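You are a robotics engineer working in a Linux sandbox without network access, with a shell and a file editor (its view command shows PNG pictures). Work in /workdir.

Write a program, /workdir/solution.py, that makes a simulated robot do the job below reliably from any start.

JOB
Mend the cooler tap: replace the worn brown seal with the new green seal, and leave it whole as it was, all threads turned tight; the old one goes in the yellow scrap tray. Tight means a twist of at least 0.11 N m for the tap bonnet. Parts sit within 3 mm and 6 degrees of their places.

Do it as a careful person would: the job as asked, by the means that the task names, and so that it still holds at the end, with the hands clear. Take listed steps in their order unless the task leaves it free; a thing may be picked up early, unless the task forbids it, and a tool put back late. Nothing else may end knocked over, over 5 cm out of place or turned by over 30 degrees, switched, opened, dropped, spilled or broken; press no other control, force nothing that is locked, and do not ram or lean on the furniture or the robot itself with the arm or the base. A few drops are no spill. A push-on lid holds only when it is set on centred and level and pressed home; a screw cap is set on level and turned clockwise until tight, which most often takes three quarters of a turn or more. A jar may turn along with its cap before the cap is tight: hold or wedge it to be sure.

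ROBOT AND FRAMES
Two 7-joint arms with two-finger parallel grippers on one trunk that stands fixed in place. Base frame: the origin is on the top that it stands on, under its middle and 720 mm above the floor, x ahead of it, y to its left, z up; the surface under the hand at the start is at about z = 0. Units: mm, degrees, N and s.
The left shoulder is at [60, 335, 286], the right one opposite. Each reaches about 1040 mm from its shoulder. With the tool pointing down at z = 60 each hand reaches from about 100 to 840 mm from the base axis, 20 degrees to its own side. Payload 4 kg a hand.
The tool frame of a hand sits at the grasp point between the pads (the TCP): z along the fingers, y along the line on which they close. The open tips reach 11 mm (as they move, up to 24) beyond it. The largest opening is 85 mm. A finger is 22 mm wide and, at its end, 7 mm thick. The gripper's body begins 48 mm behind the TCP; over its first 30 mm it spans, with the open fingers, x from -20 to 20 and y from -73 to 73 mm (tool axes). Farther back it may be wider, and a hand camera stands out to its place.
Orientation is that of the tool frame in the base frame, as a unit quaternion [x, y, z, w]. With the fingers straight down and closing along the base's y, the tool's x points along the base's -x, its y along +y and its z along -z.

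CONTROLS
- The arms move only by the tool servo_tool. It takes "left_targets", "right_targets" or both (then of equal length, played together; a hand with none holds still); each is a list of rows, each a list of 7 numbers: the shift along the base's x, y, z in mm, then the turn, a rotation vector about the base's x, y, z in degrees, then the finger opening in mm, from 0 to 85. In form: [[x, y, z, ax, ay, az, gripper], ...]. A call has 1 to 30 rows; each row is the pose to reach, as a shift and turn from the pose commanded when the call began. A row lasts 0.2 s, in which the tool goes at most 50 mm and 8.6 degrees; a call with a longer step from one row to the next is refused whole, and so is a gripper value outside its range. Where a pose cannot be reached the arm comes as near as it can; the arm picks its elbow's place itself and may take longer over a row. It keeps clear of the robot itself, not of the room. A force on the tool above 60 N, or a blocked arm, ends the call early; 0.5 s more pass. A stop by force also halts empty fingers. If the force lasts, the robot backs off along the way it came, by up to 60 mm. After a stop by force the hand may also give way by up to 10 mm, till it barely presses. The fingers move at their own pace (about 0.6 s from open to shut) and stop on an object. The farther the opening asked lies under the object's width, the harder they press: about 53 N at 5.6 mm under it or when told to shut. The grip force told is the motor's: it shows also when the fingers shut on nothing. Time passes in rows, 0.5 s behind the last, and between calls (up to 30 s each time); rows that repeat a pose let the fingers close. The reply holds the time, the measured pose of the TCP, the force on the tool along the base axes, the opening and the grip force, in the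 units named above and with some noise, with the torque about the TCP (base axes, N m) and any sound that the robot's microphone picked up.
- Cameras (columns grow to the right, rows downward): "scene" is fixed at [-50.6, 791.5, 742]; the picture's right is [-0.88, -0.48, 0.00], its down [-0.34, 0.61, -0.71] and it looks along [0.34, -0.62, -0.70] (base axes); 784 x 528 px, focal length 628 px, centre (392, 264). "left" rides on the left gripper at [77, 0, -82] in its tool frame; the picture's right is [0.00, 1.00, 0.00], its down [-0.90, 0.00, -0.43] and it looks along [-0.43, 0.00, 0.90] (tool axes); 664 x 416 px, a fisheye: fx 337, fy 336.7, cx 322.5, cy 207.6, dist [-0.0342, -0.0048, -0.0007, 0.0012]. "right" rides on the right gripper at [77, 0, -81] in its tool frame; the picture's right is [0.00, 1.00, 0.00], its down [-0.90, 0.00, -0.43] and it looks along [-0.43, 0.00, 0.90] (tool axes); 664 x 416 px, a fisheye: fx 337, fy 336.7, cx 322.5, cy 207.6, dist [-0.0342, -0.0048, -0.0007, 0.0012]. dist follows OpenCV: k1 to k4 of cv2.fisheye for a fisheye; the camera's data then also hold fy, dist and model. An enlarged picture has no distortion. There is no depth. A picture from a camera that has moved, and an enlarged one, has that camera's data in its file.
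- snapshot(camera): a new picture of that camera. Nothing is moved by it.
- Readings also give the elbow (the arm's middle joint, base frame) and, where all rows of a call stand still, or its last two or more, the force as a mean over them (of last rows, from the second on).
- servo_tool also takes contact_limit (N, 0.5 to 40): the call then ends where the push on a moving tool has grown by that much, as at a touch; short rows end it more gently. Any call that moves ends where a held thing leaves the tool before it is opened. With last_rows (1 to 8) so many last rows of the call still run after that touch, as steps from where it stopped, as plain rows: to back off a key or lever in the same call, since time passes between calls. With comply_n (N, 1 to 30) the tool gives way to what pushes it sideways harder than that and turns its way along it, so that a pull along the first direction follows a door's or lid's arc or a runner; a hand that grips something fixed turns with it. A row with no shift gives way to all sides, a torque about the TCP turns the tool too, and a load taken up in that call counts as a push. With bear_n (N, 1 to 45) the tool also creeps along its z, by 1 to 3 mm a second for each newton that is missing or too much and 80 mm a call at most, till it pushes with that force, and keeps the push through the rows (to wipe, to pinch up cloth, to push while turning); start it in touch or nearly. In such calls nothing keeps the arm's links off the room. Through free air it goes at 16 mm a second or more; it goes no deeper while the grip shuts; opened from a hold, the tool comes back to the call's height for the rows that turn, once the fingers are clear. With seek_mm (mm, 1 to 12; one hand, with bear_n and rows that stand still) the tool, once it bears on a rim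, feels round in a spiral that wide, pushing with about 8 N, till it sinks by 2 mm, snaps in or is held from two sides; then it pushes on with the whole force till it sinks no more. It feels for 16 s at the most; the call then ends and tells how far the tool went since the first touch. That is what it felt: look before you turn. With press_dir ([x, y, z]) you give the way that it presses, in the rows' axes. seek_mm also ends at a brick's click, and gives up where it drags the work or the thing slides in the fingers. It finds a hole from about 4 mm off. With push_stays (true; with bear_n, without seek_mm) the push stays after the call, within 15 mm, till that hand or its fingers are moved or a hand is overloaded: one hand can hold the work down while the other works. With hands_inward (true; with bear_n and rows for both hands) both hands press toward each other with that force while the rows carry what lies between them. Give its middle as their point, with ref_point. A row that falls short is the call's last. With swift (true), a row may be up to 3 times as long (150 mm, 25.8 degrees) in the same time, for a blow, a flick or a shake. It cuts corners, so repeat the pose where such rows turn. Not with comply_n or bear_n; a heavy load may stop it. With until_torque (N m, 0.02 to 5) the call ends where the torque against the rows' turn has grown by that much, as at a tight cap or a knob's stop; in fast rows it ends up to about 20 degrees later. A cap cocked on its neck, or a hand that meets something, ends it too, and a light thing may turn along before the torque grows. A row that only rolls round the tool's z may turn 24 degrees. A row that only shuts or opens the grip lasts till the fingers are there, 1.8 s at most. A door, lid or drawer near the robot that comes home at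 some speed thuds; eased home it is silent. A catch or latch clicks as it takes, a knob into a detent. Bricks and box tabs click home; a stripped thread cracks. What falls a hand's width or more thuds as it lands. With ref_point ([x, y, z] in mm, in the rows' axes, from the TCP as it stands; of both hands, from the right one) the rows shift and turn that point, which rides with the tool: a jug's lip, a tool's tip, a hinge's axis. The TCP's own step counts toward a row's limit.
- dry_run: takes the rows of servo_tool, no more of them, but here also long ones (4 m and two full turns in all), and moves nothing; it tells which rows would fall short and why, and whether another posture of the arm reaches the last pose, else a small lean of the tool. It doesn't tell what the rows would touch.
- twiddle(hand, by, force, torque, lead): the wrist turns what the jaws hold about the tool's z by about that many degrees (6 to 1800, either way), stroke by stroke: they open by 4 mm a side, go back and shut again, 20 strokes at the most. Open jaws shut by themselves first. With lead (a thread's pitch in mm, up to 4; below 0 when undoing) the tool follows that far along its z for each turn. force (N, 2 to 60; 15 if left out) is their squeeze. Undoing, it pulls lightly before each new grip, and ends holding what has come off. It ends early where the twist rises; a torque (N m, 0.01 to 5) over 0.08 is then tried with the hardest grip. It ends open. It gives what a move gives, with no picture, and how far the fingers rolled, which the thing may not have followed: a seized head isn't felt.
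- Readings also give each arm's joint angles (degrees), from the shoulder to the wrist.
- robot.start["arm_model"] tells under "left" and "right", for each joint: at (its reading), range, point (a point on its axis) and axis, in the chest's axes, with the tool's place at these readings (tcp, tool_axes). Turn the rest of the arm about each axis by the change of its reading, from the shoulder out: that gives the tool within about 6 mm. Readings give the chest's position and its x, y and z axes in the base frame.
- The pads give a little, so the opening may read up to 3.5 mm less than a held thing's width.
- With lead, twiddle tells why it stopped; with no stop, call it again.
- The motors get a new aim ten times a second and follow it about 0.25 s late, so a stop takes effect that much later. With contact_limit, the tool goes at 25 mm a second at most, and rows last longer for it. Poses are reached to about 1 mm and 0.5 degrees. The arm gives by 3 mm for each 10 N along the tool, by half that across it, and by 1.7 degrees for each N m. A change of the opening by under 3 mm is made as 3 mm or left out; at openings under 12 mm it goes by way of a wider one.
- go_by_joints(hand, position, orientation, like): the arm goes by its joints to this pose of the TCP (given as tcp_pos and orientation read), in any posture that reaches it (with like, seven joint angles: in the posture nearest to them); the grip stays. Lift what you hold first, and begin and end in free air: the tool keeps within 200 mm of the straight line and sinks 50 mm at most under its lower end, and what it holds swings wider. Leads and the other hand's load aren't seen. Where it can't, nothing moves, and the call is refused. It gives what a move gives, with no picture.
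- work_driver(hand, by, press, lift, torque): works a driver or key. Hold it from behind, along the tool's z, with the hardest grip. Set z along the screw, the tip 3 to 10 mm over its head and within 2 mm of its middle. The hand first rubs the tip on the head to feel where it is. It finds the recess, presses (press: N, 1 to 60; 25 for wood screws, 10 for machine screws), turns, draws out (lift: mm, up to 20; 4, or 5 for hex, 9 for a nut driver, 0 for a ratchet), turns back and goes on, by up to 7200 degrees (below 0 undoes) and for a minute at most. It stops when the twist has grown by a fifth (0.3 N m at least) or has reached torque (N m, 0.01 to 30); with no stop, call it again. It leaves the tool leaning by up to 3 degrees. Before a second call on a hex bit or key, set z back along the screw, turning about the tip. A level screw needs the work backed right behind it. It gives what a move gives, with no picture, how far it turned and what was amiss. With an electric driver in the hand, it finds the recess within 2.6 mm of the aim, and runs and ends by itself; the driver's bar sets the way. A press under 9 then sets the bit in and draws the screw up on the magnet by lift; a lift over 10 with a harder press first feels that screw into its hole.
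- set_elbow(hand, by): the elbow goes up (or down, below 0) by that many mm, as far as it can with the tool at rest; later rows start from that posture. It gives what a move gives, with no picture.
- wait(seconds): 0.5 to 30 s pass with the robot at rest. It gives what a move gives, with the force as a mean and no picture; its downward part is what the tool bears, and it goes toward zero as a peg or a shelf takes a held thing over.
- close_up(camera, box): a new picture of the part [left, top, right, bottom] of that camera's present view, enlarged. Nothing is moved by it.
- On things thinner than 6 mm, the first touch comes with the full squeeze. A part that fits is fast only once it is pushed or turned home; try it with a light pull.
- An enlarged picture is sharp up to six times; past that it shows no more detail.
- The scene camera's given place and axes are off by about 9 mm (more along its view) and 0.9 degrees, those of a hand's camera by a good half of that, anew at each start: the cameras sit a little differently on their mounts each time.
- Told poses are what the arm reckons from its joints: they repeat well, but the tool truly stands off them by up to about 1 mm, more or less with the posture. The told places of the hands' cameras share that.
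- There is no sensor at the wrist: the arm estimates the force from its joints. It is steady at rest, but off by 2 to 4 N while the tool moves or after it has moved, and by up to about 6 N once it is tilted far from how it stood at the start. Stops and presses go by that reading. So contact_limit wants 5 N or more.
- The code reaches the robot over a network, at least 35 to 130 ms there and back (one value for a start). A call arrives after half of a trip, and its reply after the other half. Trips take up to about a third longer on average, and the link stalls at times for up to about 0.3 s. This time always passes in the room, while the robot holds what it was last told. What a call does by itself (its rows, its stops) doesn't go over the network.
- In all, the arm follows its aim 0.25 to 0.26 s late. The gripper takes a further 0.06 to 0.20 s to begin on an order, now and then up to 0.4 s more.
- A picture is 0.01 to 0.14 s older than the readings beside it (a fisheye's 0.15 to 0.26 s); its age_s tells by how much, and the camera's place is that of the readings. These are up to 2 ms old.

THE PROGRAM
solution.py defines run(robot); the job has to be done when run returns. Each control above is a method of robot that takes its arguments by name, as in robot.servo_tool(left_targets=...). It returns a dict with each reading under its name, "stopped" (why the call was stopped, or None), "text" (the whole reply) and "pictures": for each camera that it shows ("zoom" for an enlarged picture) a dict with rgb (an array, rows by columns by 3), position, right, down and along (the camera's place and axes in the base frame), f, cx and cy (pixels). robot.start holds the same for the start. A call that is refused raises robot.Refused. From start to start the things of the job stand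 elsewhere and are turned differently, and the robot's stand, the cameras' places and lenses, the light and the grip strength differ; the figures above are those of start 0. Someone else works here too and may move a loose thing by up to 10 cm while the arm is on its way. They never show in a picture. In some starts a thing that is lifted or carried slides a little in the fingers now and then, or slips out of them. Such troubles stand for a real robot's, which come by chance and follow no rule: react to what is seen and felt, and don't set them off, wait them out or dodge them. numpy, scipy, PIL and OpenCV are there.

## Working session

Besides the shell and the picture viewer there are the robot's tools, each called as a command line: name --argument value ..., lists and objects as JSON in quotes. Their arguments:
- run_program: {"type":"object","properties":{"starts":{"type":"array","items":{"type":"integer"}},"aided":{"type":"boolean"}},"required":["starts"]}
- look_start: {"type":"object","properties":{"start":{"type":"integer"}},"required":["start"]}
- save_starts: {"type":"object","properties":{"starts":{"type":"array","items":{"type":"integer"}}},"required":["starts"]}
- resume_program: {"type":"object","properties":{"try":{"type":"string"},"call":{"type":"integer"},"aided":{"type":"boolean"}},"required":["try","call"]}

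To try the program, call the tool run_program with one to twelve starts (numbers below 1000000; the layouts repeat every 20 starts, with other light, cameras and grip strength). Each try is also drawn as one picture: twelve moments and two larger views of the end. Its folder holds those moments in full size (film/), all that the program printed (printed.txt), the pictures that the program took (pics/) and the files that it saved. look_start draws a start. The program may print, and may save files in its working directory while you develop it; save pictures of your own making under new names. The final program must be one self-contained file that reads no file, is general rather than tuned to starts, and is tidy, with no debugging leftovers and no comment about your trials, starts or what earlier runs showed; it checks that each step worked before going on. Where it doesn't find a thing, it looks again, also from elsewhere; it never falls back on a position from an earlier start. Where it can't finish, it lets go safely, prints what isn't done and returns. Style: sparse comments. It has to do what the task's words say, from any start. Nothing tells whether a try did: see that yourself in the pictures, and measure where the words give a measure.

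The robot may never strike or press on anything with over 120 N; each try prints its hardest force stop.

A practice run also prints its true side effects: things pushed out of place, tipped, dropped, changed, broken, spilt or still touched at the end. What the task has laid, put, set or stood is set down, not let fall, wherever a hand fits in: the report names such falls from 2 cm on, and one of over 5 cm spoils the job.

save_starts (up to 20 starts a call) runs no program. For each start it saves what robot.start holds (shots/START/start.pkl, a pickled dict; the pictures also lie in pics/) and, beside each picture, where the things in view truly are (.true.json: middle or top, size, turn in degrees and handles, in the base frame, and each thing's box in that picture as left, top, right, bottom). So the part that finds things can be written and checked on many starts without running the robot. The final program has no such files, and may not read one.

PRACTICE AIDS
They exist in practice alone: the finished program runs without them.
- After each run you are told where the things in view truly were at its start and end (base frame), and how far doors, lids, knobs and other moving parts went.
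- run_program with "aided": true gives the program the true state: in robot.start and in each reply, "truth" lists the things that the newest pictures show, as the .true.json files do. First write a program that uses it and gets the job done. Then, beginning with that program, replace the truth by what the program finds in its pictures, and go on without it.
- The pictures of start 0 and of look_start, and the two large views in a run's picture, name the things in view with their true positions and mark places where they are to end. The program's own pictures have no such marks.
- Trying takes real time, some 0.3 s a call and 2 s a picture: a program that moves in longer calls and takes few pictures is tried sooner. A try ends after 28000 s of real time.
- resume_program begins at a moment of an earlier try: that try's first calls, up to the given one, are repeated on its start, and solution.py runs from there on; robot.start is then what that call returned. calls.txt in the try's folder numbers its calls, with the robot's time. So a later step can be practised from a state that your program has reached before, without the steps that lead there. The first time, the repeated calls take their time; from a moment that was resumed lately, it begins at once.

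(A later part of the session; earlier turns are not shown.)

```bash
cd /workdir && cat src/30_view.py src/40_fit.py
```

```text
# ---------------------------------------------------------------- pictures

HUES = {"blue": (200, 245, 0.4), "green": (105, 170, 0.35), "yellow": (34, 60, 0.65), "brown": (12, 50, 0.36)}


class View:
    """One picture with its camera; the mount is a correction (shift, turn) of the told place."""

    def __init__(self, picture, mount=np.zeros(6), grey=None, hand=None):
        self.rgb = picture["rgb"].astype(np.float32) + 3
        self.told_p = np.array(picture["position"], float)
        axes = np.array([picture["right"], picture["down"], picture["along"]], float)
        self.told_R = Rotation.from_matrix(axes.T).as_matrix()
        self.focal = np.array([picture["f"], picture.get("fy", picture["f"])], float)
        self.centre = np.array([picture["cx"], picture["cy"]], float) - 0.5
        self.dist = picture["dist"] if picture.get("model") == "fisheye" else None
        self.size = np.array(self.rgb.shape[1::-1])
        self.hand = hand
        self.fields = {}
        self.mount(mount)
        self.grey = self.table_colour() if grey is None else grey

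    def mount(self, mount):
        self.p = self.told_p + self.told_R @ mount[:3]
        self.R = self.told_R @ turn(mount[3:])

    def stretch(self, angle):
        return 1 + angle ** 2 * np.polyval(self.dist[::-1], angle ** 2)

    def project(self, points):
        v = (points - self.p) @ self.R
        if self.dist is None:
            return v[..., :2] / np.maximum(v[..., 2:], 1e-3) * self.focal + self.centre
        radial = np.hypot(v[..., 0], v[..., 1]) + 1e-9
        angle = np.minimum(np.arctan2(radial, v[..., 2]), 1.5)
        return v[..., :2] * (angle * self.stretch(angle) / radial)[..., None] * self.focal + self.centre

    def hit(self, pixels, z=0.0):
        """Where the pixels' rays meet the level z."""
        m = (pixels - self.centre) / self.focal
        if self.dist is not None:
            angle = radial = length(m) + 1e-9
            for _ in range(6):
                angle = radial / self.stretch(angle)
            m = m * (np.tan(angle) / radial)[..., None]
        ray = np.concatenate([m, np.ones_like(m[..., :1])], -1) @ self.R.T
        return self.p + ray * ((z - self.p[2]) / np.minimum(ray[..., 2], -1e-3))[..., None]

    def shows(self, points):
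        pixels = self.project(points)
        inside = ((pixels > 1) & (pixels < self.size - 2)).all(-1)
        return inside if self.hand is None else inside & ~self.hand.hides(points, self.p, -1.0)

    def sample(self, image, points):
        """The image's values at points laid out in rows and columns; 0 outside it."""
        pixels = np.clip(self.project(points), -9, 9999).astype(np.float32)
        return cv2.remap(image.astype(np.float32, copy=False), pixels, None, cv2.INTER_LINEAR)

    def table_colour(self):
        """The common grey on the level of the table that is darker than the wall and the arms."""
        points = grid(np.arange(0, 700, 6), np.arange(-600, 600, 6), [0])[:, :, 0]
        colours = self.sample(cv2.blur(self.rgb, (3, 3)), points)[self.shows(points)]
        colours = colours[(colours.min(1) > 0.6 * colours.max(1)) & (colours.min(1) > 20)]
        if len(colours) < 50:
            return np.full(3, 100, np.float32)
        level = np.log(colours.mean(1))
        steps = np.arange(4.1, 5.2, 0.05)
        peak = steps[np.argmax([(np.abs(level - step) < 0.15).sum() * np.exp(-1.3 * step) for step in steps])]
        return np.median(colours[np.argsort(np.abs(level - peak))[:len(level) // 5]], 0)

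    def hsv(self):
        return cv2.split(cv2.cvtColor(cv2.GaussianBlur(self.rgb, (0, 0), 0.8) / self.grey, cv2.COLOR_RGB2HSV))

    def mask(self, colour):
        hue, saturation, value = self.hsv
        if colour == "white":
            return (saturation < 0.3) & (value > 1.45)
        if colour == "steel":
            return ~self.mask("table")
        if colour == "table":
            level = cv2.GaussianBlur(np.log(value), (0, 0), 0.8)
            slope = np.hypot(*np.gradient(level))
            return (saturation < 0.12) & (value > 0.55) & (value < 1.5) & (slope < 0.03)
        low, high, least = HUES[colour]
        return (hue > low) & (hue < high) & (saturation > least) & (value > 0.3)

    def blobs(self, colour, z, smallest, largest):
        """Middles of the patches of a colour whose area on the level z suits."""
        mask = cv2.morphologyEx(self.mask(colour).astype(np.uint8), cv2.MORPH_CLOSE, np.ones((3, 3)))
        found = []
        for contour in cv2.findContours(mask, cv2.RETR_LIST, cv2.CHAIN_APPROX_NONE)[0]:
            moments = cv2.moments(self.hit(contour[:, 0].astype(float), z)[:, :2].astype(np.float32))
            if len(contour) > 8 and smallest < moments["m00"] < largest:
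                found.append(np.array([moments["m10"] / moments["m00"], moments["m01"] / moments["m00"], z]))
        return found

    def table_round(self, point, inner, outer):
        """The share of a ring round the point that shows bare table."""
        ring = np.array([[at_height(point, 0) + r * direction(a) for a in range(0, 360, 10)]
                         for r in np.linspace(inner, outer, 4)])
        seen = self.shows(ring)
        return self.sample(self.mask("table"), ring)[seen].sum() / max(seen.sum(), 40)

    def edge_field(self, pixels):
        """Edge strength and doubled edge direction at a scale of so many pixels."""
        sigma = 2 ** (round(2 * np.log2(max(0.45 * pixels, 0.7))) / 2)
        if sigma not in self.fields:
            image = cv2.GaussianBlur(np.log(self.rgb + 8), (0, 0), sigma) * (2.5 * sigma)
            image = image - 0.6 * image.mean(2, keepdims=True)
            dx, dy = cv2.Sobel(image, -1, 1, 0) / 8, cv2.Sobel(image, -1, 0, 1) / 8
            xx, yy, xy = (dx * dx).sum(2), (dy * dy).sum(2), (dx * dy).sum(2)
            strength = np.sqrt(xx + yy) + 1e-6
            field = np.dstack([xx - yy, 2 * xy]) / (strength * (strength + 0.08))[..., None]
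            self.fields[sigma] = cv2.GaussianBlur(field, (0, 0), 0.8 * sigma)
        return self.fields[sigma]


def spot_colour(views, colour, z, areas, ring):
    """Places of coloured things that stand on the bare table, the likeliest first."""
    found = [(view.table_round(point, *ring), point) for view in views for point in view.blobs(colour, z, *areas)]
    places = []
    for share, point in sorted(found, key=lambda item: -item[0]):
        if share > 0.25 and length(point) < 1200 and all(apart(point, other) > 45 for other in places):
            places.append(point)
    return places


def find_leaflet(views, tap):
    """The leaflet that stands behind the tap, from its printed face and its edges against the table."""
    slope = np.array([-np.sin(np.radians(SHEET_LEAN)), 0, np.cos(np.radians(SHEET_LEAN))])
    side = np.array([0, 1.0, 0])
    along, rise = np.linspace(-200, 200, 14), np.linspace(10, 230, 7)
    face = np.array([y * side + h * slope for y in along[::2] for h in rise[1::2]])
    inside = np.array([y * side + 5 * slope for y in along] + [s * 205 * side + h * slope for s in (-1, 1) for h in rise])
    outward = np.array([[1.0, 0, 0]] * len(along) + [s * side for s in (-1, 1) for _ in rise])
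    images = []
    for view in views:
        white = view.mask("white").astype(np.uint8)
        paper = cv2.morphologyEx(white, cv2.MORPH_CLOSE, np.ones((11, 11)))
        ink = np.minimum(cv2.blur((paper - white).astype(np.float32), (41, 41)) * 15, 1)
        images.append((view, paper.astype(np.float32), ink, view.mask("table").astype(np.float32)))

    def score(places, gap):
        R = turn(places[:, 2:] * UP)
        feet = places * [1, 1, 0]

        def put(points):
            return np.einsum("nij,kj->nki", R, points) + feet[:, None]

        total = 0
        for view, paper, ink, table in images:
            edge = view.sample(paper, put(inside - outward * gap / 2)) * view.sample(table, put(inside + outward * (gap + 12)))
            total = total + edge.mean(1) * (0.2 + view.sample(ink, put(face)).mean(1))
        return total

    facings = heading(tap.R[:, 0]) + np.arange(-56, 57, 4)
    offsets = grid(np.arange(60, 400, 12), np.arange(-300, 301, 20), facings).reshape(-1, 3)
    feet = tap.p - np.einsum("nij,nj->ni", turn(offsets[:, 2:] * UP), offsets * [1, 1, 0])
    places = np.c_[feet[:, :2], offsets[:, 2]]
    best = places[np.argmax(np.concatenate([score(part, 14) for part in np.array_split(places, 4)]))]
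    for step in (6, 2):
        places = best + grid(*[np.arange(-4, 5)] * 3).reshape(-1, 3) * [step, step, step / 4]
        scores = score(places, step)
        best = places[scores >= 0.98 * scores.max()].mean(0)
    if scores.max() < 0.15:
        return []
    foot, R = at_height(best, 0), turn(best[2] * UP)
    return [Body(SHEET, foot, R @ turn([0, -SHEET_LEAN, 0]), 16.0), Body(SHEET_PROP, foot, R, 16.0)]
# ---------------------------------------------------------------- measuring

LEVEL = ((1.0, 0, 0), (0, 1.0, 0))


def match(views, body, shifts, step, others=()):
    """How well the pictures' edges follow the body's, for each of the shifts."""
    total, count = np.zeros(len(shifts)), 0.0
    for view in views:
        points, tangents = body.shape.edges(body.local(view.p), max(1.0, 1.2 * step))
        points, tangents = body.world(points), tangents @ body.R.T
        seen = view.shows(points)
        for other in others:
            seen &= ~other.hides(points, view.p)
        count += max(seen.sum(), 0.6 * len(seen))
        if seen.any():
            points, tangents = points[seen], tangents[seen]
            run = unit(view.project(points + 0.1 * tangents) - view.project(points))
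            normal = np.stack([run[:, 1] ** 2 - run[:, 0] ** 2, -2 * run[:, 0] * run[:, 1]], -1)
            field = view.edge_field(max(step, 0.5) * view.focal[0] / length(body.p - view.p))
            total += (view.sample(field, points + shifts[:, None]) * normal).sum((1, 2))
    return total / count


def fit(views, guesses, reach, slides=LEVEL, spins=(), others=()):
    """The pose near one of the guesses whose outline suits the pictures best, and how well."""
    def best_shift(body, step, cells):
        shifts = grid(*[np.arange(-cells, cells + 1) * step] * len(slides)).reshape(-1, len(slides)) @ np.array(slides)
        scores = match(views, body, shifts, step, others)
        return scores.max(), Body(body.shape, body.p + shifts[np.argmax(scores)], body.R)

    def refine(body):
        for step in (0.67 * wide, 1.0, 0.5, 0.25, 0.12):
            score, body = best_shift(body, step, 2)
            for axis in spins:
                turned = [Body(body.shape, body.p, turn(np.array(axis) * k * step * 1.6) @ body.R) for k in (-2, -1, 0, 1, 2)]
                score, body = max((best_shift(one, step, 2) for one in turned), key=lambda item: item[0])
        return score, body

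    wide = max(1.5, reach / 10)
    coarse = sorted((best_shift(guess, wide, int(np.ceil(reach / wide))) for guess in guesses), key=lambda item: -item[0])
    score, body = max((refine(body) for _, body in coarse[:4]), key=lambda item: item[0])
    return body, score


def fit_tap(view, shape, blob, spacing):
    """The tap whose paddle shows at the blob, and how well it fits."""
    guesses = [Body(shape, at_height(blob - 22 * direction(a), 0), turn(a * UP)) for a in range(0, 360, spacing)]
    return fit([view], guesses, 14, spins=[UP])


def spot_tap(views):
    """What looks most like the tap on bare table, or None."""
    best, likeliest = 0.015, None
    for view in views:
        for blob in view.blobs("blue", 97, 400, 4000):
            share = view.table_round(blob, 110, 150)
            if share > 0.2 and length(blob) < 1100:
                tap, score = fit_tap(view, TAP, blob, 10)
                if share * score ** 2 > best:
                    best, likeliest = share * score ** 2, tap
    return likeliest


def table_texture(view, points):
    """The table's grain seen from above, and where it is the bare table's."""
    image = np.log(view.sample(view.rgb, points) + 1)
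    level = image.mean(2)
    smooth = cv2.GaussianBlur(level, (0, 0), 1.2)
    grain = smooth - cv2.GaussianBlur(level, (0, 0), 4)
    usual = np.log(view.grey + 1)
    tint = cv2.GaussianBlur(image - level[..., None], (0, 0), 2) - (usual - usual.mean())
    bare = (np.abs(smooth - usual.mean()) < 0.6) & (np.abs(grain) < 0.09) & (length(tint) < 0.12)
    return grain, cv2.erode(bare.astype(np.uint8), np.ones((45, 45)), borderValue=0) > 0


def peak_offset(before, at, after):
    return 0.5 * (before - after) / min(before - 2 * at + after, -1e-6)


def calibrate(views, centre):
    """The camera mount that makes the table's grain agree between views; None if it does not."""
    points = grid(np.arange(-200, 200), np.arange(-200, 200), [0])[:, :, 0] + at_height(centre, 0)
    mount, half = np.zeros(6), 18
    for reach in (24, 4):
        for view in views:
            view.mount(mount)
        textures = [table_texture(view, points) for view in views]
        pairs, wide = [], half + reach
        for (first, (grain, bare)), (second, (other, other_bare)) in itertools.combinations(zip(views, textures), 2):
            here, there = [], []
            for i, j in itertools.product(range(wide, 400 - wide, 20), repeat=2):
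                if bare[i, j] and other_bare[i, j]:
                    fits = cv2.matchTemplate(other[i - wide:i + wide + 1, j - wide:j + wide + 1],
                                             grain[i - half:i + half + 1, j - half:j + half + 1], cv2.TM_CCOEFF_NORMED)
                    a, b = np.unravel_index(np.argmax(fits), fits.shape)
                    if fits[a, b] > 0.6 and 0 < a < 2 * reach and 0 < b < 2 * reach:
                        here.append(points[i, j])
                        there.append(points[i, j] + [a - reach + peak_offset(*fits[a - 1:a + 2, b]),
                                                     b - reach + peak_offset(*fits[a, b - 1:b + 2]), 0])
            if here:
                seen = first.project(np.array(here)), second.project(np.array(there))
                pairs += [(first, second, *seen), (second, first, *seen[::-1])]

        def misfit(trial):
            for view in views:
                view.mount(trial)
            errors = [(second.project(first.hit(a)) - b).ravel() for first, second, a, b in pairs]
            return np.concatenate(errors + [trial * [0.1, 0.1, 0.1, 1, 1, 1]])

        result = least_squares(misfit, mount, loss="soft_l1", f_scale=0.3)
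        mount = result.x
    errors = misfit(mount)
    return mount if len(errors) > 400 and np.median(np.abs(errors)) < 0.6 else None
```

```bash
cd /workdir && cat src/50_arm.py src/60_room.py
```

```text
# ---------------------------------------------------------------- arms

UPPER_ARM, FOREARM, WRIST, SHOULDER_Z = 420.0, 314.0, 309.5, 286.0
READY_OUT, READY_Z = 420.0, 430.0
HOVER_Z, NEARBY = 150.0, 45.0
HALF_PARKED, PARKED = (4, 50, 85), (2, 25, 45)


class Pose:
    """A tool pose: the camera is opposite the yaw, and a tilt leans the wrist toward the yaw."""

    def __init__(self, p, yaw, tilt=0.0):
        self.p, self.yaw, self.tilt = np.array(p, float), yaw, tilt
        (c, s, _), (ct, st, _) = direction(yaw), direction(tilt)
        self.R = np.array([[-ct * c, -s, -st * c], [-ct * s, c, -st * s], [st, 0, -ct]])

    def to(self, p):
        return Pose(p, self.yaw, self.tilt)

    def at(self, z):
        return self.to(at_height(self.p, z))

    def raised(self, by):
        return self.to(self.p + by * UP)

    def backed(self, by):
        return self.to(self.p - by * self.R[:, 2])

    def hover(self):
        """Where the way to this pose leaves the free air."""
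        return self.backed(NEARBY).at(max(self.backed(NEARBY).p[2], HOVER_Z))

    def near(self, other, distance, angle):
        return length(self.p - other.p) < distance and abs(wrap(self.yaw - other.yaw)) + abs(self.tilt - other.tilt) < angle


class Arm:
    def __init__(self, robot, name):
        self.robot, self.name, self.reading = robot, name, robot.start
        self.model = robot.start["arm_model"][name]
        self.chest = np.array(robot.start["chest position"], float)
        self.base = at_height(self.chest + self.model["point"][0], 0)
        self.opening = 85.0
        self.mount, self.grey = None, None
        self.home_bearing = self.bearing(self.pose.p)
        self.parked = False

    def read(self, key):
        return np.array(self.reading[f"{self.name}_{key}"], float)

    @property
    def R(self):
        return Rotation.from_quat(self.read("orientation")).as_matrix()

    @property
    def pose(self):
        R = self.R
        yaw = heading(R[:, 1]) - 90
        return Pose(self.read("tcp_pos"), yaw, np.degrees(np.arctan2(-R[:, 2] @ direction(yaw), -R[2, 2])))

    def bearing(self, point):
        return heading(point - self.base)

    def roll(self, pose):
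        """The tool's yaw counted from the middle of the last joint's range."""
        return wrap(pose.yaw - self.bearing(pose.p) + 180)

    def rolling(self, poses):
        """A small cost for how far the hand has to roll to each pose."""
        return np.abs(np.array([self.roll(pose) for pose in poses]) - self.roll(self.pose)) / 10

    def rolled(self, p, roll, tilt=0.0):
        return Pose(p, self.bearing(p) - 180 + roll, tilt)

    @staticmethod
    def fold(out, up):
        """Shoulder and elbow angles that put the wrist so far out from the shoulder and above it."""
        span = np.hypot(out, up)
        shoulder = np.arccos(np.clip((UPPER_ARM ** 2 + span ** 2 - FOREARM ** 2) / (2 * UPPER_ARM * span), -1, 1))
        elbow = np.arccos(np.clip((span ** 2 - UPPER_ARM ** 2 - FOREARM ** 2) / (2 * UPPER_ARM * FOREARM), -1, 1))
        return np.degrees([np.arctan2(out, up) - shoulder, elbow])

    def posture(self, p, R):
        """For tool poses with the elbow up: how awkward they are (infinite out of reach) and points on the forearm."""
        along, across = R[..., 2], R[..., 1]
        wrist = p - WRIST * along
        reach = wrist - at_height(self.base, SHOULDER_Z)
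        span = length(reach)
        lean, bend = self.fold(length(reach[:, :2]), reach[:, 2])
        slope = np.radians(lean + bend)[:, None]
        forearm = np.sin(slope) * unit(reach * [1, 1, 0]) + np.cos(slope) * UP
        flex, hinge = angle_between(forearm, along), np.cross(along, forearm)
        hinge *= np.sign((hinge * np.cross(reach, UP)).sum(1, keepdims=True) + 1e-9)
        roll = np.maximum(angle_between(hinge, across), abs(wrap(heading(across) + 90 - self.bearing(p))))
        excess = np.maximum([(span - 660) / 4, 2 * (8 - lean), (roll - 100) / 2, flex - 100], 0).sum(0)
        reached = (262 < span) & (span < 729) & (flex < 112) & (roll < 152) & (lean > -25) & (reach[:, 0] > -60)
        strain = np.where(reached, excess + roll / 20 + angle_between(along, -UP) / 2, np.inf)
        return strain, wrist[:, None] - np.array([[80.0], [160.0], [240.0]]) * forearm[:, None]

    def call(self, control, **arguments):
        self.reading = getattr(self.robot, control)(**arguments)
        return self.reading

    def play(self, rows, **options):
        """Run rows of shift and turn; True if a touch or twist that was asked for ended them."""
        targets = [[*map(float, row), float(self.opening)] for row in rows]
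        reply = self.call("servo_tool", **{f"{self.name}_targets": targets}, **options)
        stopped = reply["stopped"]
        if stopped and "left the tool" in stopped:
            raise Dropped("a part slipped out of the fingers")
        if stopped and ("asked" in stopped or "seek_mm" in options):
            return True
        if stopped or "out of reach" in reply["text"]:
            raise Trouble(f"the {self.name} arm was stopped: {stopped or 'out of reach'}")
        return False

    def between(self, poses, step, swing):
        """The poses on the way through the given ones, so many mm and degrees apart at most."""
        way = []
        for a, b in zip(poses, poses[1:]):
            first, last = np.r_[a.p, self.roll(a), a.tilt], np.r_[b.p, self.roll(b), b.tilt]
            near = max(min(apart(a.p, self.base), apart(b.p, self.base), apart((a.p + b.p) / 2, self.base)), 100)
            angle = np.hypot(abs(last[3] - first[3]) + np.degrees(apart(a.p, b.p) / near), b.tilt - a.tilt)
            count = int(max(length(b.p - a.p) / step, angle / swing)) + 1
            way += [self.rolled(v[:3], v[3], v[4]) for v in np.linspace(first, last, count + 1)[1:]] + [b]
        return way

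    def rows(self, poses):
        start, R, rows, last = self.read("tcp_pos"), self.R, [], np.zeros(3)
        for pose in poses:
            vector = Rotation.from_matrix(pose.R @ R.T).as_rotvec(degrees=True)
            last = min((vector + 360 * k * unit(vector) for k in (-1, 0, 1)), key=lambda v: length(v - last))
            rows.append(np.r_[pose.p - start, last])
        return rows

    def can(self, *poses):
        way = self.between([self.pose, *poses], 250, 50)
        targets = [[*map(float, row), float(self.opening)] for row in self.rows(way[:30])]
        return not self.robot.dry_run(**{f"{self.name}_targets": targets}).get(f"{self.name} hand would fall short")

    def go(self, *poses, step=38.0, **options):
        way = self.between([self.pose, *poses], step, 7.0)
        way.append(way[-1])
        for part in np.array_split(way, (len(way) + 29) // 30):
            if self.play(self.rows(part), **options):
                return True
        return False

    def settle(self, pose):
        """Take out what the arm stands off the pose."""
        for _ in range(3):
            if apart(self.pose.p, pose.p) < 0.25:
                break
            self.go(pose)

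    def nudge(self, rise, roll=0.0, step=2.0, swing=8.0, **options):
        """Shift and roll about the upright from the pose commanded last; for moves in contact."""
        count = min(int(max(abs(rise) / step, abs(roll) / swing) - 1e-6) + 1, 30)
        return self.play([(0, 0, rise * k / count, 0, 0, roll * k / count) for k in range(1, count + 1)], **options)

    def grip(self, opening):
        self.opening = opening
        self.nudge(0)
        return float(self.read("grip_width"))

    def take_posture(self, bearing, lean, bend, flex, roll):
        """Go by the joints to a posture with the elbow up and in the plane of the arm."""
        axes = np.array(self.model["axis"], float)
        side = np.sign(axes[0, 2])
        joints = [side * bearing, lean, 0, bend, 0, flex, side * roll]
        R, p = np.array(self.model["tool_axes"], float).T, np.array(self.model["tcp"], float)
        for joint, at, point, axis in list(zip(joints, self.model["at"], self.model["point"], axes))[::-1]:
            step = turn(unit(axis) * (joint - at))
            R, p = step @ R, step @ (p - point) + point
        self.call("go_by_joints", hand=self.name, position=(p + self.chest).tolist(),
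                  orientation=Rotation.from_matrix(R).as_quat().tolist(), like=[float(j) for j in joints])
        if self.reading["stopped"]:
            raise Trouble(f"the {self.name} arm was stopped: {self.reading['stopped']}")

    def rise(self):
        """Draw the hand up and in from wherever it hangs."""
        p = self.pose.p
        shift = self.base + min(apart(p, self.base), READY_OUT) * direction(self.bearing(p)) + READY_Z * UP - p
        count = int(length(shift) / 35) + 1
        self.play([np.r_[shift * k / count, 0, 0, 0] for k in range(1, count + 1)])

    def ready(self):
        lean, bend = self.fold(READY_OUT, READY_Z + WRIST - SHOULDER_Z)
        if self.parked:
            self.take_posture(self.home_bearing, *HALF_PARKED, 0)
        self.take_posture(self.home_bearing, lean, bend, 180 - lean - bend, 0)
        self.parked = False

    def park(self):
        """Stand the arm upright over its own foot."""
        for posture in (HALF_PARKED, PARKED):
            self.take_posture(self.home_bearing, *posture, 0)
        self.parked = True

    def raise_elbow(self):
        if abs(self.read("joint angles")[2]) > 35:
            self.call("set_elbow", hand=self.name, by=100)

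    def view(self, picture):
        hand = Body(hand_shape(float(self.read("grip_width"))), self.read("tcp_pos"), self.R)
        return View(picture, np.zeros(6) if self.mount is None else self.mount, self.grey, hand)

    def snapshot(self):
        return self.view(self.robot.snapshot(camera=self.name)["pictures"][self.name])

    def close_up(self, wide, point, radius):
        """An enlarged picture round a point of the present wide view."""
        middle = wide.project(point)
        half = np.clip(wide.focal[0] * radius / length(point - wide.p), 30, 200)
        middle = np.clip(middle, half, wide.size - half)
        box = [int(v) for v in (*(middle - half), *(middle + half))]
        return self.view(self.robot.close_up(camera=self.name, box=box)["pictures"]["zoom"])
# ---------------------------------------------------------------- parts and the room

YAWS = range(0, 360, 15)
TIP_BEYOND, TIP_CLEAR = 7.0, 1.5
ROUND, ALONG_X, ALONG_Y, ALONG_Z = None, 0, 1, 2


class Part:
    """A loose part of the tap; a hold is a point, the axis that the pads close along and the width there.

    The first hold is the one that it goes onto the tap with.
    """

    def __init__(self, name, shape, colour, seat, middle, holds):
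        self.name, self.shape, self.colour, self.seat = name, shape, colour, seat
        self.middle, self.holds = np.array(middle, float), holds
        point, _, self.width = holds[0]
        self.grip, self.opening = point[2] + finger_tip(self.width) - TIP_BEYOND, self.width + 23
        self.body, self.on_tap, self.last_seen, self.home = None, False, None, None
        self.failed = []

    def attitudes(self):
        """The ways it can rest on a level top."""
        yaws = [turn(a * UP) for a in range(0, 360, 10)]
        if self.shape is PADDLE:
            rests = [np.eye(3), turn([180, 0, 0]) @ turn([0, -10, 0]), turn([90, 0, 0]), turn([-90, 0, 0])]
            return [yaw @ rest for rest in rests for yaw in yaws]
        lying = [yaw @ turn([0, 90, 0]) for yaw in yaws]
        if self.shape is SEAL:
            return [np.eye(3)] + lying + [yaw @ turn([0, 101, 0]) for yaw in yaws]
        return [np.eye(3)] + (lying[:18] if self.shape is SPRING else lying + [turn([180, 0, 0])])

    def resting(self, R, point, floor):
        body = Body(self.shape, at_height(point - R @ self.middle, 0), R)
        body.p[2] = floor - body.bottom
        return body

    def spin(self, before, after):
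        """How far it has turned about the upright, as far as that shows."""
        if not before.lying and self.shape is not PADDLE:
            return 0.0
        angle = heading(after.R[:, 2 * before.lying]) - heading(before.R[:, 2 * before.lying])
        return wrap(2 * angle) / 2 if self.shape is SPRING else wrap(angle)

    def poses(self, body, hold, tilts, skews=(0,)):
        """Tool poses that put the pads on the hold."""
        point, axis, width = hold
        closing = np.cross(UP, body.R[:, 2]) if axis is ROUND else body.R[:, axis]
        yaws = [heading(closing) + side + skew for side in (90, -90) for skew in skews if abs(closing[2]) < 0.3]
        return [Pose(body.world(point), yaw, tilt).backed(finger_tip(width) - TIP_BEYOND)
                for yaw in (YAWS if axis is ROUND and not body.lying else yaws) for tilt in tilts]

    def plain_grips(self, body, tilts):
        return [Grip(self, body, pose, hold[2], cost=15 * rank).cleared()
                for rank, hold in enumerate(self.holds[:1] if body.upright else self.holds[1:])
                for pose in self.poses(body, hold, tilts)]

    def tight_grips(self, body, tilts):
        """Grips for where there is little room: barely opened, skewed, off the middle or shallow."""
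        grips = []
        for hold, slide, rise in itertools.product(self.holds, (0, -7, 7), (0, 4)):
            for pose in self.poses(body, hold, tilts, (0, -18, 18)):
                grip = Grip(self, body, pose.to(pose.p + slide * direction(pose.yaw)), hold[2]).cleared()
                grips.append(Grip(self, body, grip.pose.raised(rise), hold[2], cost=2 * abs(slide) + 5 * rise, tight=True))
        return grips

    def righting_grips(self, body, tilts):
        """Grips that set it down a quarter turn nearer to upright."""
        ends = [body, Body(self.shape, body.world(2 * self.middle), body.R @ turn([180, 0, 0]))]
        hold, grips = self.holds[1], []
        for end, pose in itertools.product(ends[:1 + (self.shape is SPRING)], self.poses(body, hold, tilts)):
            axis = end.R[:, 2] @ pose.R
            tilt = np.degrees(np.arctan2(axis[0], -axis[2])) if body.lying else pose.tilt - 90 * np.sign(pose.tilt)
            if abs(tilt) < 85:
                grips.append(Grip(self, end, pose, hold[2], tilt).cleared())
        return grips


class Grip:
    """A part as it lies in the fingers: the pose that takes it and the tool's tilt that sets it down."""

    def __init__(self, part, body, pose, width, tilt=None, cost=0.0, tight=False):
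        self.part, self.width, self.cost, self.tight = part, width, cost, tight
        self.opening = min(width + (11 if tight else 23), 85)
        self.tilt = pose.tilt if tilt is None else tilt
        self.pose, self.R, self.offset = pose, pose.R.T @ body.R, (body.p - pose.p) @ pose.R

    def body(self, pose):
        return Body(self.part.shape, pose.p + pose.R @ self.offset, pose.R @ self.R)

    def cleared(self):
        """Shift the grip till the finger tips miss the table, both in taking the part and in setting it down."""
        for pose in (Pose(np.zeros(3), 0, self.tilt), self.pose):
            corner = pose.p[2] + pose.R[2, 2] * finger_tip(self.width) - 11 * abs(pose.R[2, 0])
            shift = pose.R[2] * max(self.body(pose).bottom + TIP_CLEAR - corner, 0)
            self.pose, self.offset = self.pose.to(self.pose.p + self.pose.R @ shift), self.offset - shift
        return self

    def placing(self, point, yaw):
        """The tool pose that rests the part on the point."""
        pose = Pose(np.zeros(3), yaw, self.tilt)
        body = self.body(pose)
        middle = body.p if body.upright else body.world(self.part.shape.hull).mean(0)
        return pose.to(point - at_height(middle, body.bottom))

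    def balls(self):
        points = self.part.shape.hull @ self.R.T + self.offset
        return np.c_[points, np.full(len(points), 6.0)]


class Room:
    """What stands where, and how the hands get about in it."""

    def __init__(self, arms, parts):
        self.arms, self.parts = arms, parts
        self.stand, self.tray, self.leaflet, self.fences = None, None, [], []
        self.cells = grid(np.arange(-100, 1000, 5), np.arange(-900, 900, 5), [0])[:, :, 0]
        self.bare = np.zeros(self.cells.shape[:2], bool)
        self.taken = []
        self.random = np.random.default_rng(0)

    def note_bare(self, view, error=np.zeros(3)):
        points = self.cells + error
        self.bare |= (view.sample(view.mask("table"), points) > 0.9) & view.shows(points)

    def fence(self):
        """Keep the hands from the bins at the bench's sides, and from the wall behind the leaflet."""
        front = self.stand.R[:, 0]
        back = min(self.leaflet[1].world(SHEET_PROP.hull) @ front) if self.leaflet else self.stand.p @ front - 350
        self.fences = [Body(BINS, self.stand.p, self.stand.R), Body(WALL, back * front, self.stand.R)]

    def on_bench(self, point):
        return apart(point, self.stand.p) < 560 and all(body.distance(at_height(point, 9)) > 0 for body in self.fences)

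    def things(self, skip=()):
        bodies = [self.stand, self.tray, *(part.body for part in self.parts)]
        return [body for body in bodies if body is not None and body not in skip]

    def furniture(self, arm):
        bodies = [Body(MAST, at_height(arm.chest, 0), margin=8), *self.leaflet, *self.fences]
        bodies += [Body(COLUMN, other.base, margin=8) for other in self.arms]
        return bodies + [Body(UPRIGHT_ARM, other.base, margin=8) for other in self.arms if other is not arm]

    def floor(self, point):
        """The height of the top under the point: the table, the tap's plate or the tray's bottom."""
        plates = [body for body in (self.stand, self.tray) if body is not None]
        return 4.0 if any(body.shape.distance(body.local(at_height(point, 2))) < 0 for body in plates) else 0.0

    def cost(self, arm, poses, opening, skip=(), grip=None, leaving=False, tight=False):
        """How awkward or narrow each pose is; infinite where it is out of reach or hits something.

        When leaving, the hand stands at the first pose and may stay as near to a thing as it is there.
        A tight pose may use up the things' margins.
        """
        p, R = np.reshape([pose.p for pose in poses], (-1, 3)), np.reshape([pose.R for pose in poses], (-1, 3, 3))
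        costs, forearm = arm.posture(p, R)
        if leaving:
            costs[length(p - p[0]) < 20] = 0
        good = np.flatnonzero(np.isfinite(costs))
        if len(good):
            balls = hand_balls(opening) if grip is None else np.vstack([hand_balls(opening), grip.balls()])
            points = np.concatenate([p[good, None] + balls[:, :3] @ R[good].transpose(0, 2, 1), forearm[good]], 1)
            radii = np.r_[balls[:, 3], [50] * 3]
            gaps = [(body.distance(points) - radii).min(1) + tight * body.margin
                    for body in self.things(skip) + self.furniture(arm)]
            gaps.append((points[..., 2] - radii).min(1))
            for gap in gaps:
                least = min(0, gap[0] - 0.5) if leaving else 0
                costs[good] += np.where(gap < least, np.inf, np.maximum(25 - gap, 0))
            if leaving:
                costs[good] += np.maximum(85 - gaps[-1], 0)
        return costs

    def access(self, arm, poses, opening, skip=(), tight=False):
        """The cost of coming down to each pose."""
        costs = self.cost(arm, poses, opening, skip, tight=tight)
        for back in (20, NEARBY, None):
            good = np.flatnonzero(np.isfinite(costs))
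            earlier = [poses[i].backed(back) if back else poses[i].hover() for i in good]
            costs[good] = np.maximum(costs[good], self.cost(arm, earlier, opening, skip, tight=tight and bool(back)))
        return costs

    def waypoints(self, arm, start, goal):
        """Poses that a way from the start to the goal may pass."""
        poses = [Pose(at_height(a.p, z), b.yaw, b.tilt) for a in (start, goal) for b in (start, goal)
                 for z in (150, 190, 250, 340)]
        ends = np.array([[*pose.p, arm.roll(pose), pose.tilt] for pose in (start, goal)])
        low, high = ends.min(0) - [220, 220, 0, 30, 0], ends.max(0) + [220, 220, 0, 30, 0]
        low[2], high[2] = 130, max(high[2], 260)
        return poses + [arm.rolled(v[:3], v[3], v[4]) for v in self.random.uniform(low, high, (300, 5))]

    def routes(self, arm, goal, grip):
        """Free ways to the goal, each leg checked only when a shortest way would use it."""
        start, width = arm.pose, arm.opening if grip is None else grip.width
        poses = [start, goal] + self.waypoints(arm, start, goal)
        costs = self.cost(arm, poses, width, grip=grip, leaving=True)
        if not np.isfinite(costs[1]):
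            return
        poses, costs = list(itertools.compress(poses, np.isfinite(costs))), costs[np.isfinite(costs)]
        places = np.array([[*pose.p, arm.roll(pose), 2 * pose.tilt] for pose in poses])
        lengths = length(places[:, None] - places) + 40
        weights = lengths * (1 + (costs[:, None] + costs) / 120)
        checked = set()
        for _ in range(400):
            totals, previous = dijkstra(weights, indices=0, return_predecessors=True)
            if not np.isfinite(totals[1]):
                return
            way = [1]
            while way[0]:
                way.insert(0, previous[way[0]])
            legs = [leg for leg in zip(way, way[1:]) if leg not in checked]
            for i, j in legs:
                along = self.cost(arm, [start] + arm.between([poses[i], poses[j]], 15, 8), width, grip=grip, leaving=True)
                weights[i, j] = weights[j, i] = lengths[i, j] * (1 + (along[1:].mean() + along[1:].max()) / 120)
                checked.add((i, j))
            if not legs:
                yield [poses[i] for i in way[1:]]
                weights[max(zip(way, way[1:]), key=lambda leg: lengths[leg])] = np.inf

    def travel(self, arm, goal, then=(), grip=None):
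        """Take the hand to the goal through free air; False if there is no way, or none on from there."""
        if goal.near(arm.pose, 1, 1):
            return True
        for route in itertools.islice(self.routes(arm, goal, grip), 3):
            arm.raise_elbow()
            if arm.can(*route, *then):
                arm.go(*route)
                arm.raise_elbow()
                return True
        return False

    def spots(self, worker, skip=(), near=None):
        """Free places on the table with their costs; the best are roomy, near and easy for the working arm."""
        bare = cv2.morphologyEx(self.bare.astype(np.uint8), cv2.MORPH_CLOSE, np.ones((2, 2)))
        room = 5 * cv2.distanceTransform(bare, cv2.DIST_L2, 5)[::4, ::4].ravel()
        points = self.cells[::4, ::4].reshape(-1, 3)
        costs = apart(points, self.stand.p if near is None else near) / 6
        costs += np.maximum(80 - room, 0) / 3 + 60 * (room < 45) + np.where(apart(points, self.stand.p) > 450, np.inf, 0)
        for body in self.things(skip):
            gap = body.distance(points + 3 * UP)
            costs += np.where(gap < 45, np.inf, np.maximum(90 - gap, 0))
        for body in self.furniture(worker):
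            gap = body.distance(points + 40 * UP)
            costs += np.where(gap < 50, np.inf, np.maximum(150 - gap, 0) / 3)
        for point in self.taken:
            costs[apart(points, point) < 60] = np.inf
        points, costs = points[np.isfinite(costs)], costs[np.isfinite(costs)]
        poses = [worker.rolled(point + 30 * UP, roll) for roll in (-90, -45, 0, 45, 90) for point in points]
        costs += np.minimum(np.sort(self.access(worker, poses, 62, skip).reshape(5, -1), 0)[:2], 200).sum(0)
        spots = []
        for cost, point in cheapest(list(zip(costs, points)), costs):
            if len(spots) < 50 and all(apart(point, spot) > 35 for _, spot in spots):
                spots.append((cost, point))
        return spots
```

```bash
cd /workdir && sed -n 1,400p src/70_job.py
```

```text
# ---------------------------------------------------------------- the job

PITCH, THREAD = 3.0, 9.0
TIGHT, TWIST_DOUBT = 0.11, 0.15
TILTS = (0, 15, -15, 30, -30, 45, 55)
RIGHTING_TILTS = (-20, -28, -36, -44, 46, 54, 62, 70)
SURE = 0.3


class Job:
    def __init__(self, robot):
        self.robot = robot
        self.arms = [Arm(robot, "left"), Arm(robot, "right")]
        self.paddle = Part("paddle", PADDLE, "blue", 87, (20.7, 0, 7), [
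            ((0, 0, 10), ALONG_Y, 20), ((20.7, 0, 7), ALONG_X, 61), ((36, 0, 5.5), ALONG_Y, 29), ((0, 0, 10), ALONG_Z, 19)])
        self.bonnet = Part("bonnet", BONNET, "white", 52.3, (0, 0, 17), [
            ((0, 0, 15), ROUND, 38.5), ((0, 0, 17), ROUND, 38.5), ((0, 0, 17), ALONG_Z, 34)])
        self.spring = Part("spring", SPRING, "steel", 58, (0, 0, 12), [
            ((0, 0, 17.5), ROUND, 14.5), ((0, 0, 12), ROUND, 14.5), ((0, 0, 12), ALONG_Z, 23.5)])
        self.old_seal, self.new_seal = (Part(name, SEAL, colour, 40, (0, 0, 10), [
            ((0, 0, 37.5), ROUND, 6), ((0, 0, 10), ROUND, 20.5), ((0, 0, 30), ALONG_Z, 60.5)])
            for name, colour in (("worn seal", "brown"), ("new seal", "green")))
        self.parts = [self.paddle, self.bonnet, self.spring, self.old_seal, self.new_seal]
        self.room = Room(self.arms, self.parts)
        self.arm = self.worker = self.held = None
        self.scene_error = np.zeros(3)
        self.tap_yaw = None

    # ------------------------------------------------------------ finding things

    def scene(self):
        return View(self.robot.snapshot(camera="scene")["pictures"]["scene"])

    def survey(self):
        """Find the tap, the leaflet, the tray and the new seal, and get the better arm ready."""
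        views = [View(self.robot.start["pictures"]["scene"])]
        for arm in self.arms:
            if not arm.parked:
                arm.rise()
        for _ in range(3):
            views.append(self.scene())
            tap = spot_tap(views) or spot_tap([arm.snapshot() for arm in self.arms])
            if tap is not None:
                self.room.leaflet = find_leaflet(views, tap)
                self.lay_out(tap, views)
                self.worker = min(self.arms, key=self.unease)
                self.use(self.worker)
                if self.find_tap(views):
                    return
            self.park_all()
            views = []
        raise GiveUp("the tap is not to be found")

    def unease(self, arm):
        """How ill an arm suits the tap: too near, too far, or standing back by the leaflet."""
        tap = self.room.stand
        distance = apart(arm.base, tap.p)
        return max(distance - 480, 2.2 * (400 - distance)) + max((tap.p - arm.base) @ tap.R[:, 0], 0) / 3

    def lay_out(self, tap, views):
        """Set the tap, whole, into the room, and round it what the scene camera shows."""
        self.set_tap(tap.p, tap.R)
        for part in self.parts[:4]:
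            part.on_tap, part.body = True, self.seated(part)
        self.room.fence()
        self.room.bare[:] = False
        self.room.tray = self.new_seal.body = None
        self.take_in(views, self.scene_error)

    def take_in(self, views, error=np.zeros(3)):
        """Note the bare table in the pictures, and roughly where the tray and the new seal stand."""
        def places(*looks):
            return [at_height(p - error, 0) for p in spot_colour(views, *looks) if self.room.on_bench(p - error)]

        for view in views:
            self.room.note_bare(view, error)
        if self.room.tray is None:
            for point in places("yellow", 15, (2500, 20000), (95, 120))[:1]:
                self.room.tray = Body(Shape(drums=[(70, 0, 25)]), point)
        if self.new_seal.body is None and self.new_seal.last_seen is None:
            for point in places("green", 10, (120, 1200), (30, 50))[:1]:
                self.new_seal.body = Body(SEAL, point, margin=10)

    def use(self, arm):
        """Make this arm the one that works, with the other stood out of its way."""
        if arm is not self.arm:
            self.park_all(but=arm)
            arm.ready()
            self.arm = arm
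        if arm.mount is None:
            self.calibrate(arm)

    def park_all(self, but=None):
        if self.arm is not None:
            self.withdraw()
        self.arm = None
        for arm in self.arms:
            if arm is not but and not arm.parked:
                arm.park()

    def withdraw(self):
        arm = self.arm
        if not self.room.travel(arm, arm.rolled(arm.base + READY_OUT * direction(arm.home_bearing) + READY_Z * UP, 0)):
            arm.rise()

    def calibrate(self, arm):
        """Measure how the hand's camera sits on its mount, over bare table."""
        tried = 0
        for _, spot in self.room.spots(arm):
            out = direction(arm.bearing(spot))
            side = np.cross(UP, out)
            stations = ((40 * side, 200, 0), (-40 * side, 200, 0), (-30 * out, 200, 50), (0 * out, 150, 90),
                        (0 * out, 150, -90), (20 * out, 190, -45))
            poses = [arm.rolled(spot + shift + z * UP, roll) for shift, z, roll in stations]
            if not np.isfinite(self.room.cost(arm, poses, 85)).all():
                continue
            arm.opening, views = 85, []
            for pose in poses:
                if self.room.travel(arm, pose):
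                    self.still()
                    views.append(arm.snapshot())
            if len(views) > 3:
                arm.grey = np.median([view.grey for view in views], 0)
                arm.mount = calibrate(views, spot)
            if arm.mount is not None:
                return self.take_in(views)
            tried += 1
            if tried == 3:
                break
        raise GiveUp(f"the {arm.name} hand's camera could not be measured")

    def still(self):
        self.arm.nudge(0)

    def look_over(self, point, heights=(200, 150, 260, 340)):
        """Bring the hand's camera over a point and take a wide picture; None if it cannot get there."""
        arm = self.arm
        for tilt, z in itertools.product((0, 25, -25, 45), heights):
            poses = [Pose(at_height(point, 20), yaw, tilt).backed(z - 20) for yaw in YAWS]
            costs = self.room.cost(arm, poses, arm.opening, grip=self.held) + arm.rolling(poses)
            if any(self.room.travel(arm, pose, grip=self.held) for pose in cheapest(poses, costs)[:2]):
                self.still()
                return arm.snapshot()
        return None

    def find_tap(self, views):
        """Measure the tap from close by, and correct all that the scene camera showed by its error there."""
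        rough = self.room.stand.p
        for heights in ((210, 250), (300, 340), (170,)):
            wide = self.look_over(rough, heights)
            blobs = [blob for blob in wide.blobs("blue", 97, 300, 4000) if apart(blob, rough) < 90] if wide else []
            for blob in sorted(blobs, key=lambda blob: apart(blob, rough))[:2]:
                head, score = fit_tap(self.arm.close_up(wide, blob, 70), HEAD, blob, 6)
                if score > SURE:
                    self.scene_error = rough - head.p
                    for body in self.room.leaflet:
                        body.p -= self.scene_error
                    self.lay_out(head, views)
                    self.take_in([wide])
                    return True
        return False

    def set_tap(self, p, R):
        self.room.stand = Body(STAND, at_height(p, 0), R)
        for part in self.parts:
            if part.on_tap:
                part.body = Body(part.shape, at_height(p, part.body.p[2]), R)

    def seated(self, part, above=0.0):
        home = part.home or self.room.stand
        return Body(part.shape, at_height(home.p, part.seat + above), home.R)

    def tap_bodies(self, but=None):
        return [self.room.stand] + [part.body for part in self.parts if part.on_tap and part is not but]

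    def recognise(self, part, wide, point, reach):
        """The part's resting pose near the point, or None."""
        floor = self.room.floor(point)
        view = self.arm.close_up(wide, at_height(point, floor + 18), 50 + reach)
        guesses = [part.resting(R, point, floor) for R in part.attitudes()]
        body, score = fit([view], guesses, reach, spins=[UP], others=self.tap_bodies(part))
        inner = body.world(part.middle + grid(*[np.arange(-6, 7, 2)] * 3).reshape(1, -1, 3))
        coloured = view.sample(view.mask(part.colour), inner)[view.shows(inner)].sum() / inner.shape[1]
        solid = self.room.stand.distance(body.world(part.shape.hull)).min() > -7
        return body if score > SURE and coloured > 0.25 and solid else None

    def candidates(self, part, view, error=np.zeros(3)):
        """Places in a picture where the part may be, the nearest to where it was last seen first."""
        points = [point - error for point in view.blobs(part.colour, 12, 100, 4000)]
        others = [other.body for other in self.parts if other is not part and other.body and not other.on_tap]
        points = [point for point in points if all(body.distance(point) > 0 for body in others)
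                  and not any(body.hides(point, view.p) for body in self.room.leaflet)]
        return sorted((point for point in points if length(point) < 1100), key=lambda p: apart(p, part.last_seen))

    def search(self, part):
        """Find a part that is not where it was."""
        if part.body is not None:
            part.last_seen = part.body.p
        elif part.last_seen is None:
            part.last_seen = self.room.stand.p
        part.body, part.on_tap = None, False
        if apart(part.last_seen, self.room.stand.p) < 40 and self.fell_on_tap(part):
            return
        near = part.last_seen
        hints = self.candidates(part, self.scene(), self.scene_error)[:3]
        rings = [near + r * direction(a) for r in (170, 340) for a in range(0, 360, 60)]
        for point in [near, *hints, *rings]:
            wide = self.look_over(point, (220, 280))
            for place in [p for p in self.candidates(part, wide) if apart(p, point) < 220][:8] if wide else []:
                part.body = self.recognise(part, wide, place, 12)
                if part.body is not None:
                    return
        raise GiveUp(f"the {part.name} is not to be found")

    def over_tap(self, part):
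        """Bring the open hand over the tap, turned as it takes this part; gives the gripping pose."""
        self.use(self.worker)
        pose = self.tap_pose(part)
        if not self.room.travel(self.arm, pose.at(HOVER_Z), grip=self.held):
            raise Trouble("no way to the tap")
        self.arm.settle(pose.at(HOVER_Z))
        return pose

    def tap_pose(self, part):
        stand = self.room.stand
        point = stand.p + (part.seat + part.grip) * UP
        if part is not self.paddle and self.tap_yaw is not None:
            return Pose(point, self.tap_yaw)
        poses = [Pose(point, yaw) for yaw in (heading(stand.R[:, 0]) + np.array([0, 180]) if part is self.paddle else YAWS)]
        poses = cheapest(poses, self.room.access(self.worker, poses, part.opening, self.tap_bodies()))
        if not poses:
            raise GiveUp(f"the hand cannot reach the {part.name} on the tap")
        if part is not self.paddle:
            self.tap_yaw = poses[0].yaw
        return poses[0]

    def tap_picture(self, z=85):
        self.still()
        return self.arm.close_up(self.arm.snapshot(), self.room.stand.p + z * UP, 55)

    def measure_axis(self, shape, z, others=(), spins=()):
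        """Correct the tap's place from a close picture of a shape on its axis."""
        stand = self.room.stand
        body, score = fit([self.tap_picture()], [Body(shape, stand.p + z * UP, stand.R)], 3, spins=spins, others=others)
        if score > SURE:
            self.set_tap(body.p, body.R)
        return score > SURE

    def on_axis(self, part):
        """The part as it sits on the tap's axis now, or None if it is not there."""
        view, guess = self.tap_picture(), self.seated(part)
        spins = [UP] if part is self.paddle else []
        guesses = [Body(STEM if part.shape is SEAL else part.shape, guess.p + z * UP, turn(a * UP) @ guess.R)
                   for a in (range(0, 360, 6) if spins else [0]) for z in range(-3, 30, 6)]
        others = [body for body in self.tap_bodies(part) if body.shape is STAND or body.top > part.seat + 20]
        body, score = fit([view], guesses, 3, [UP, self.arm.R[:, 1]], spins, others)
        if part.shape is SEAL:
            cup = body.world(grid(np.arange(-7, 8), np.arange(-7, 8), [18]).reshape(1, -1, 3))
            if view.sample(view.mask(part.colour), cup).mean() < 0.15:
                return None
        return Body(part.shape, body.p, body.R) if score > SURE and apart(body.p, guess.p) < 4 else None

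    def fell_on_tap(self, part):
        self.arm.opening = part.opening
        self.over_tap(part)
        part.body = self.on_axis(part)
        part.on_tap = part.body is not None
        return part.on_tap

    def find_tray(self):
        """Measure where the tray stands now; gives the picture that shows it."""
        near = self.room.stand.p if self.room.tray is None else self.room.tray.p
        for place in itertools.chain([near], self.tray_hints(near)):
            wide = self.look_over(place, (190, 250))
            for blob in sorted(wide.blobs("yellow", 15, 1500, 25000) if wide else [], key=lambda b: apart(b, place))[:2]:
                guesses = [Body(TRAY, at_height(blob, 0), turn(a * UP)) for a in range(0, 180, 4)]
                body, score = fit([wide], guesses, 40, spins=[UP])
                if score > 0.7 * SURE and apart(body.p, place) < 70:
                    self.room.tray = body
                    return wide
        raise GiveUp("the scrap tray is not to be found")

    def tray_hints(self, near):
        yield from spot_colour([self.arm.snapshot()], "yellow", 15, (1500, 25000), (95, 120))
        yield from (p - self.scene_error for p in spot_colour([self.scene()], "yellow", 15, (1500, 25000), (95, 120)))
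        yield from (near + 220 * direction(a) for a in range(0, 360, 60))

    # ------------------------------------------------------------ handling

    def plans(self, arms, grips, spots=()):
        """Costs, arms and grips that can take a part and then set it on one of the spots, the best first."""
        plans, known = [], {}
        for arm, opening in itertools.product(arms, sorted({grip.opening for grip in grips})):
            alike = [grip for grip in grips if grip.opening == opening]
            part, poses = alike[0].part, [grip.pose for grip in alike]
            reach = self.room.access(arm, poses, opening, [part.body], tight=alike[0].tight)
            for cost, grip in cheapest(list(zip(reach + arm.rolling(poses) / 2, alike)), reach):
                kind = arm, opening, round(grip.tilt)
                if kind not in known:
                    known[kind] = min((option[0] for option in self.placings(arm, grip, spots)), default=np.inf) if spots else 0
                failures = sum(grip.pose.near(pose, 25, 25) for pose in part.failed)
                plans.append((cost + grip.cost + known[kind] + 60 * (arm is not self.arm) + 60 * failures, arm, grip))
        return cheapest(plans, [plan[0] for plan in plans])

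    def placings(self, arm, grip, spots):
        """Costs, spots and poses for setting a gripped part down, the best first."""
        options = [(cost, spot, grip.placing(spot, yaw)) for cost, spot in spots for yaw in YAWS]
        poses = [pose for _, _, pose in options]
        costs = self.room.access(arm, poses, grip.opening, [grip.part.body]) + arm.rolling(poses) + [o[0] for o in options]
        return cheapest([(cost, *option[1:]) for cost, option in zip(costs, options)], costs)

    def foresee(self, grip, options, spots):
        """Order the ways to set a part down by how well it can then be taken on toward the tap, too."""
        part, upright = grip.part, grip.body(options[0][2]).upright
        options, sources = options[:60 if upright else 600], {}
        for index, (_, _, pose) in enumerate(options):
            body = grip.body(pose)
            later = part.plain_grips(body, [0]) if upright else part.righting_grips(body, RIGHTING_TILTS)
            sources.update(dict.fromkeys(later, index))
        onward = np.full(len(options), 1000.0)
        for cost, _, later in self.plans([self.worker] if upright else self.arms, list(sources), () if upright else spots):
            onward[sources[later]] = min(onward[sources[later]], cost)
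        return cheapest(options, onward + [option[0] for option in options])

    def close_on(self, grip):
        """Go down round the part and grip it."""
        arm, part = self.arm, grip.part
        if arm.go(grip.pose, step=5, contact_limit=10) and length(arm.pose.p - grip.pose.p) > 4:
            raise Trouble(f"the fingers met something beside the {part.name}")
        width = arm.grip(0)
        if width < 3 or abs(width - grip.width) > (3.5 if part.body.upright and not grip.tight else 9):
            arm.grip(grip.opening)
            raise Trouble(f"the fingers missed the {part.name}")

    def hold(self, grip, pose):
        """Note that the fingers have taken the part, at this pose."""
        part = grip.part
        self.held = Grip(part, grip.body(grip.pose), pose, float(self.arm.read("grip_width")),
                         grip.tilt + pose.tilt - grip.pose.tilt, tight=grip.tight)
        part.body, part.on_tap = None, False

    def holding(self):
        return self.arm.read("grip_width") > 2.5

    def check_held(self):
        if not self.holding():
            raise Dropped(f"the {self.held.part.name} is not in the fingers")

    def pick(self, arms, grips, spots=()):
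        """Take a part from the table; False if none of the grips will do."""
        for _, arm, grip in self.plans(arms, grips, spots)[:6]:
            self.use(arm)
            arm.opening = grip.opening
            if self.room.travel(arm, grip.pose.hover(), then=[grip.pose.backed(NEARBY), grip.pose]):
                break
        else:
            return False
        part = grip.part
        part.failed.append(grip.pose)
        self.sight(grip, 15)
        if arm.go(grip.pose.hover(), grip.pose.backed(NEARBY), step=5, contact_limit=15):
            raise Trouble(f"the hand met something over the {part.name}")
        self.sight(grip, 5)
        arm.settle(grip.pose.backed(NEARBY))
        self.close_on(grip)
        self.hold(grip, arm.pose)
        arm.go(grip.pose.raised(10), grip.pose.raised(10).backed(NEARBY), grip.pose.hover(), step=25)
        self.check_held()
        part.failed.pop()
        return True

    def sight(self, grip, reach):
        """Look at the part again and aim the grip anew."""
        part, before = grip.part, grip.part.body
        part.last_seen = before.world(part.middle)
        self.still()
        part.body = body = self.recognise(part, self.arm.snapshot(), part.last_seen, reach)
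        if body is None or abs(body.R[2, 2] - before.R[2, 2]) > 0.4 or abs(part.spin(before, body)) > 25:
            raise Trouble(f"the {part.name} is not as it was")
        spin, old = part.spin(before, body), grip.pose
        grip.pose = Pose(body.world(part.middle) + turn(spin * UP) @ (old.p - part.last_seen), old.yaw + spin, old.tilt)
        if not grip.pose.near(old, 2, 3) \
                and self.room.access(self.arm, [grip.pose], grip.opening, [body], tight=grip.tight)[0] == np.inf:
            raise Trouble(f"the {part.name} needs another grip")

    def lower(self, pose, beyond):
        """Go down to the pose, or a little beyond, until a touch; gives how far above it that came."""
        arm = self.arm
        arm.go(pose.raised(-beyond), step=2.5, contact_limit=7)
        return arm.pose.p[2] - pose.p[2]

    def let_go(self, body, on_tap=False):
        grip = self.held
        self.check_held()
        self.held = None
        grip.part.body, grip.part.on_tap = body, on_tap
        self.arm.grip(grip.opening)

    def set_down(self, spots, check=True):
        """Rest the held part on one of the spots; False if none can be reached."""
```

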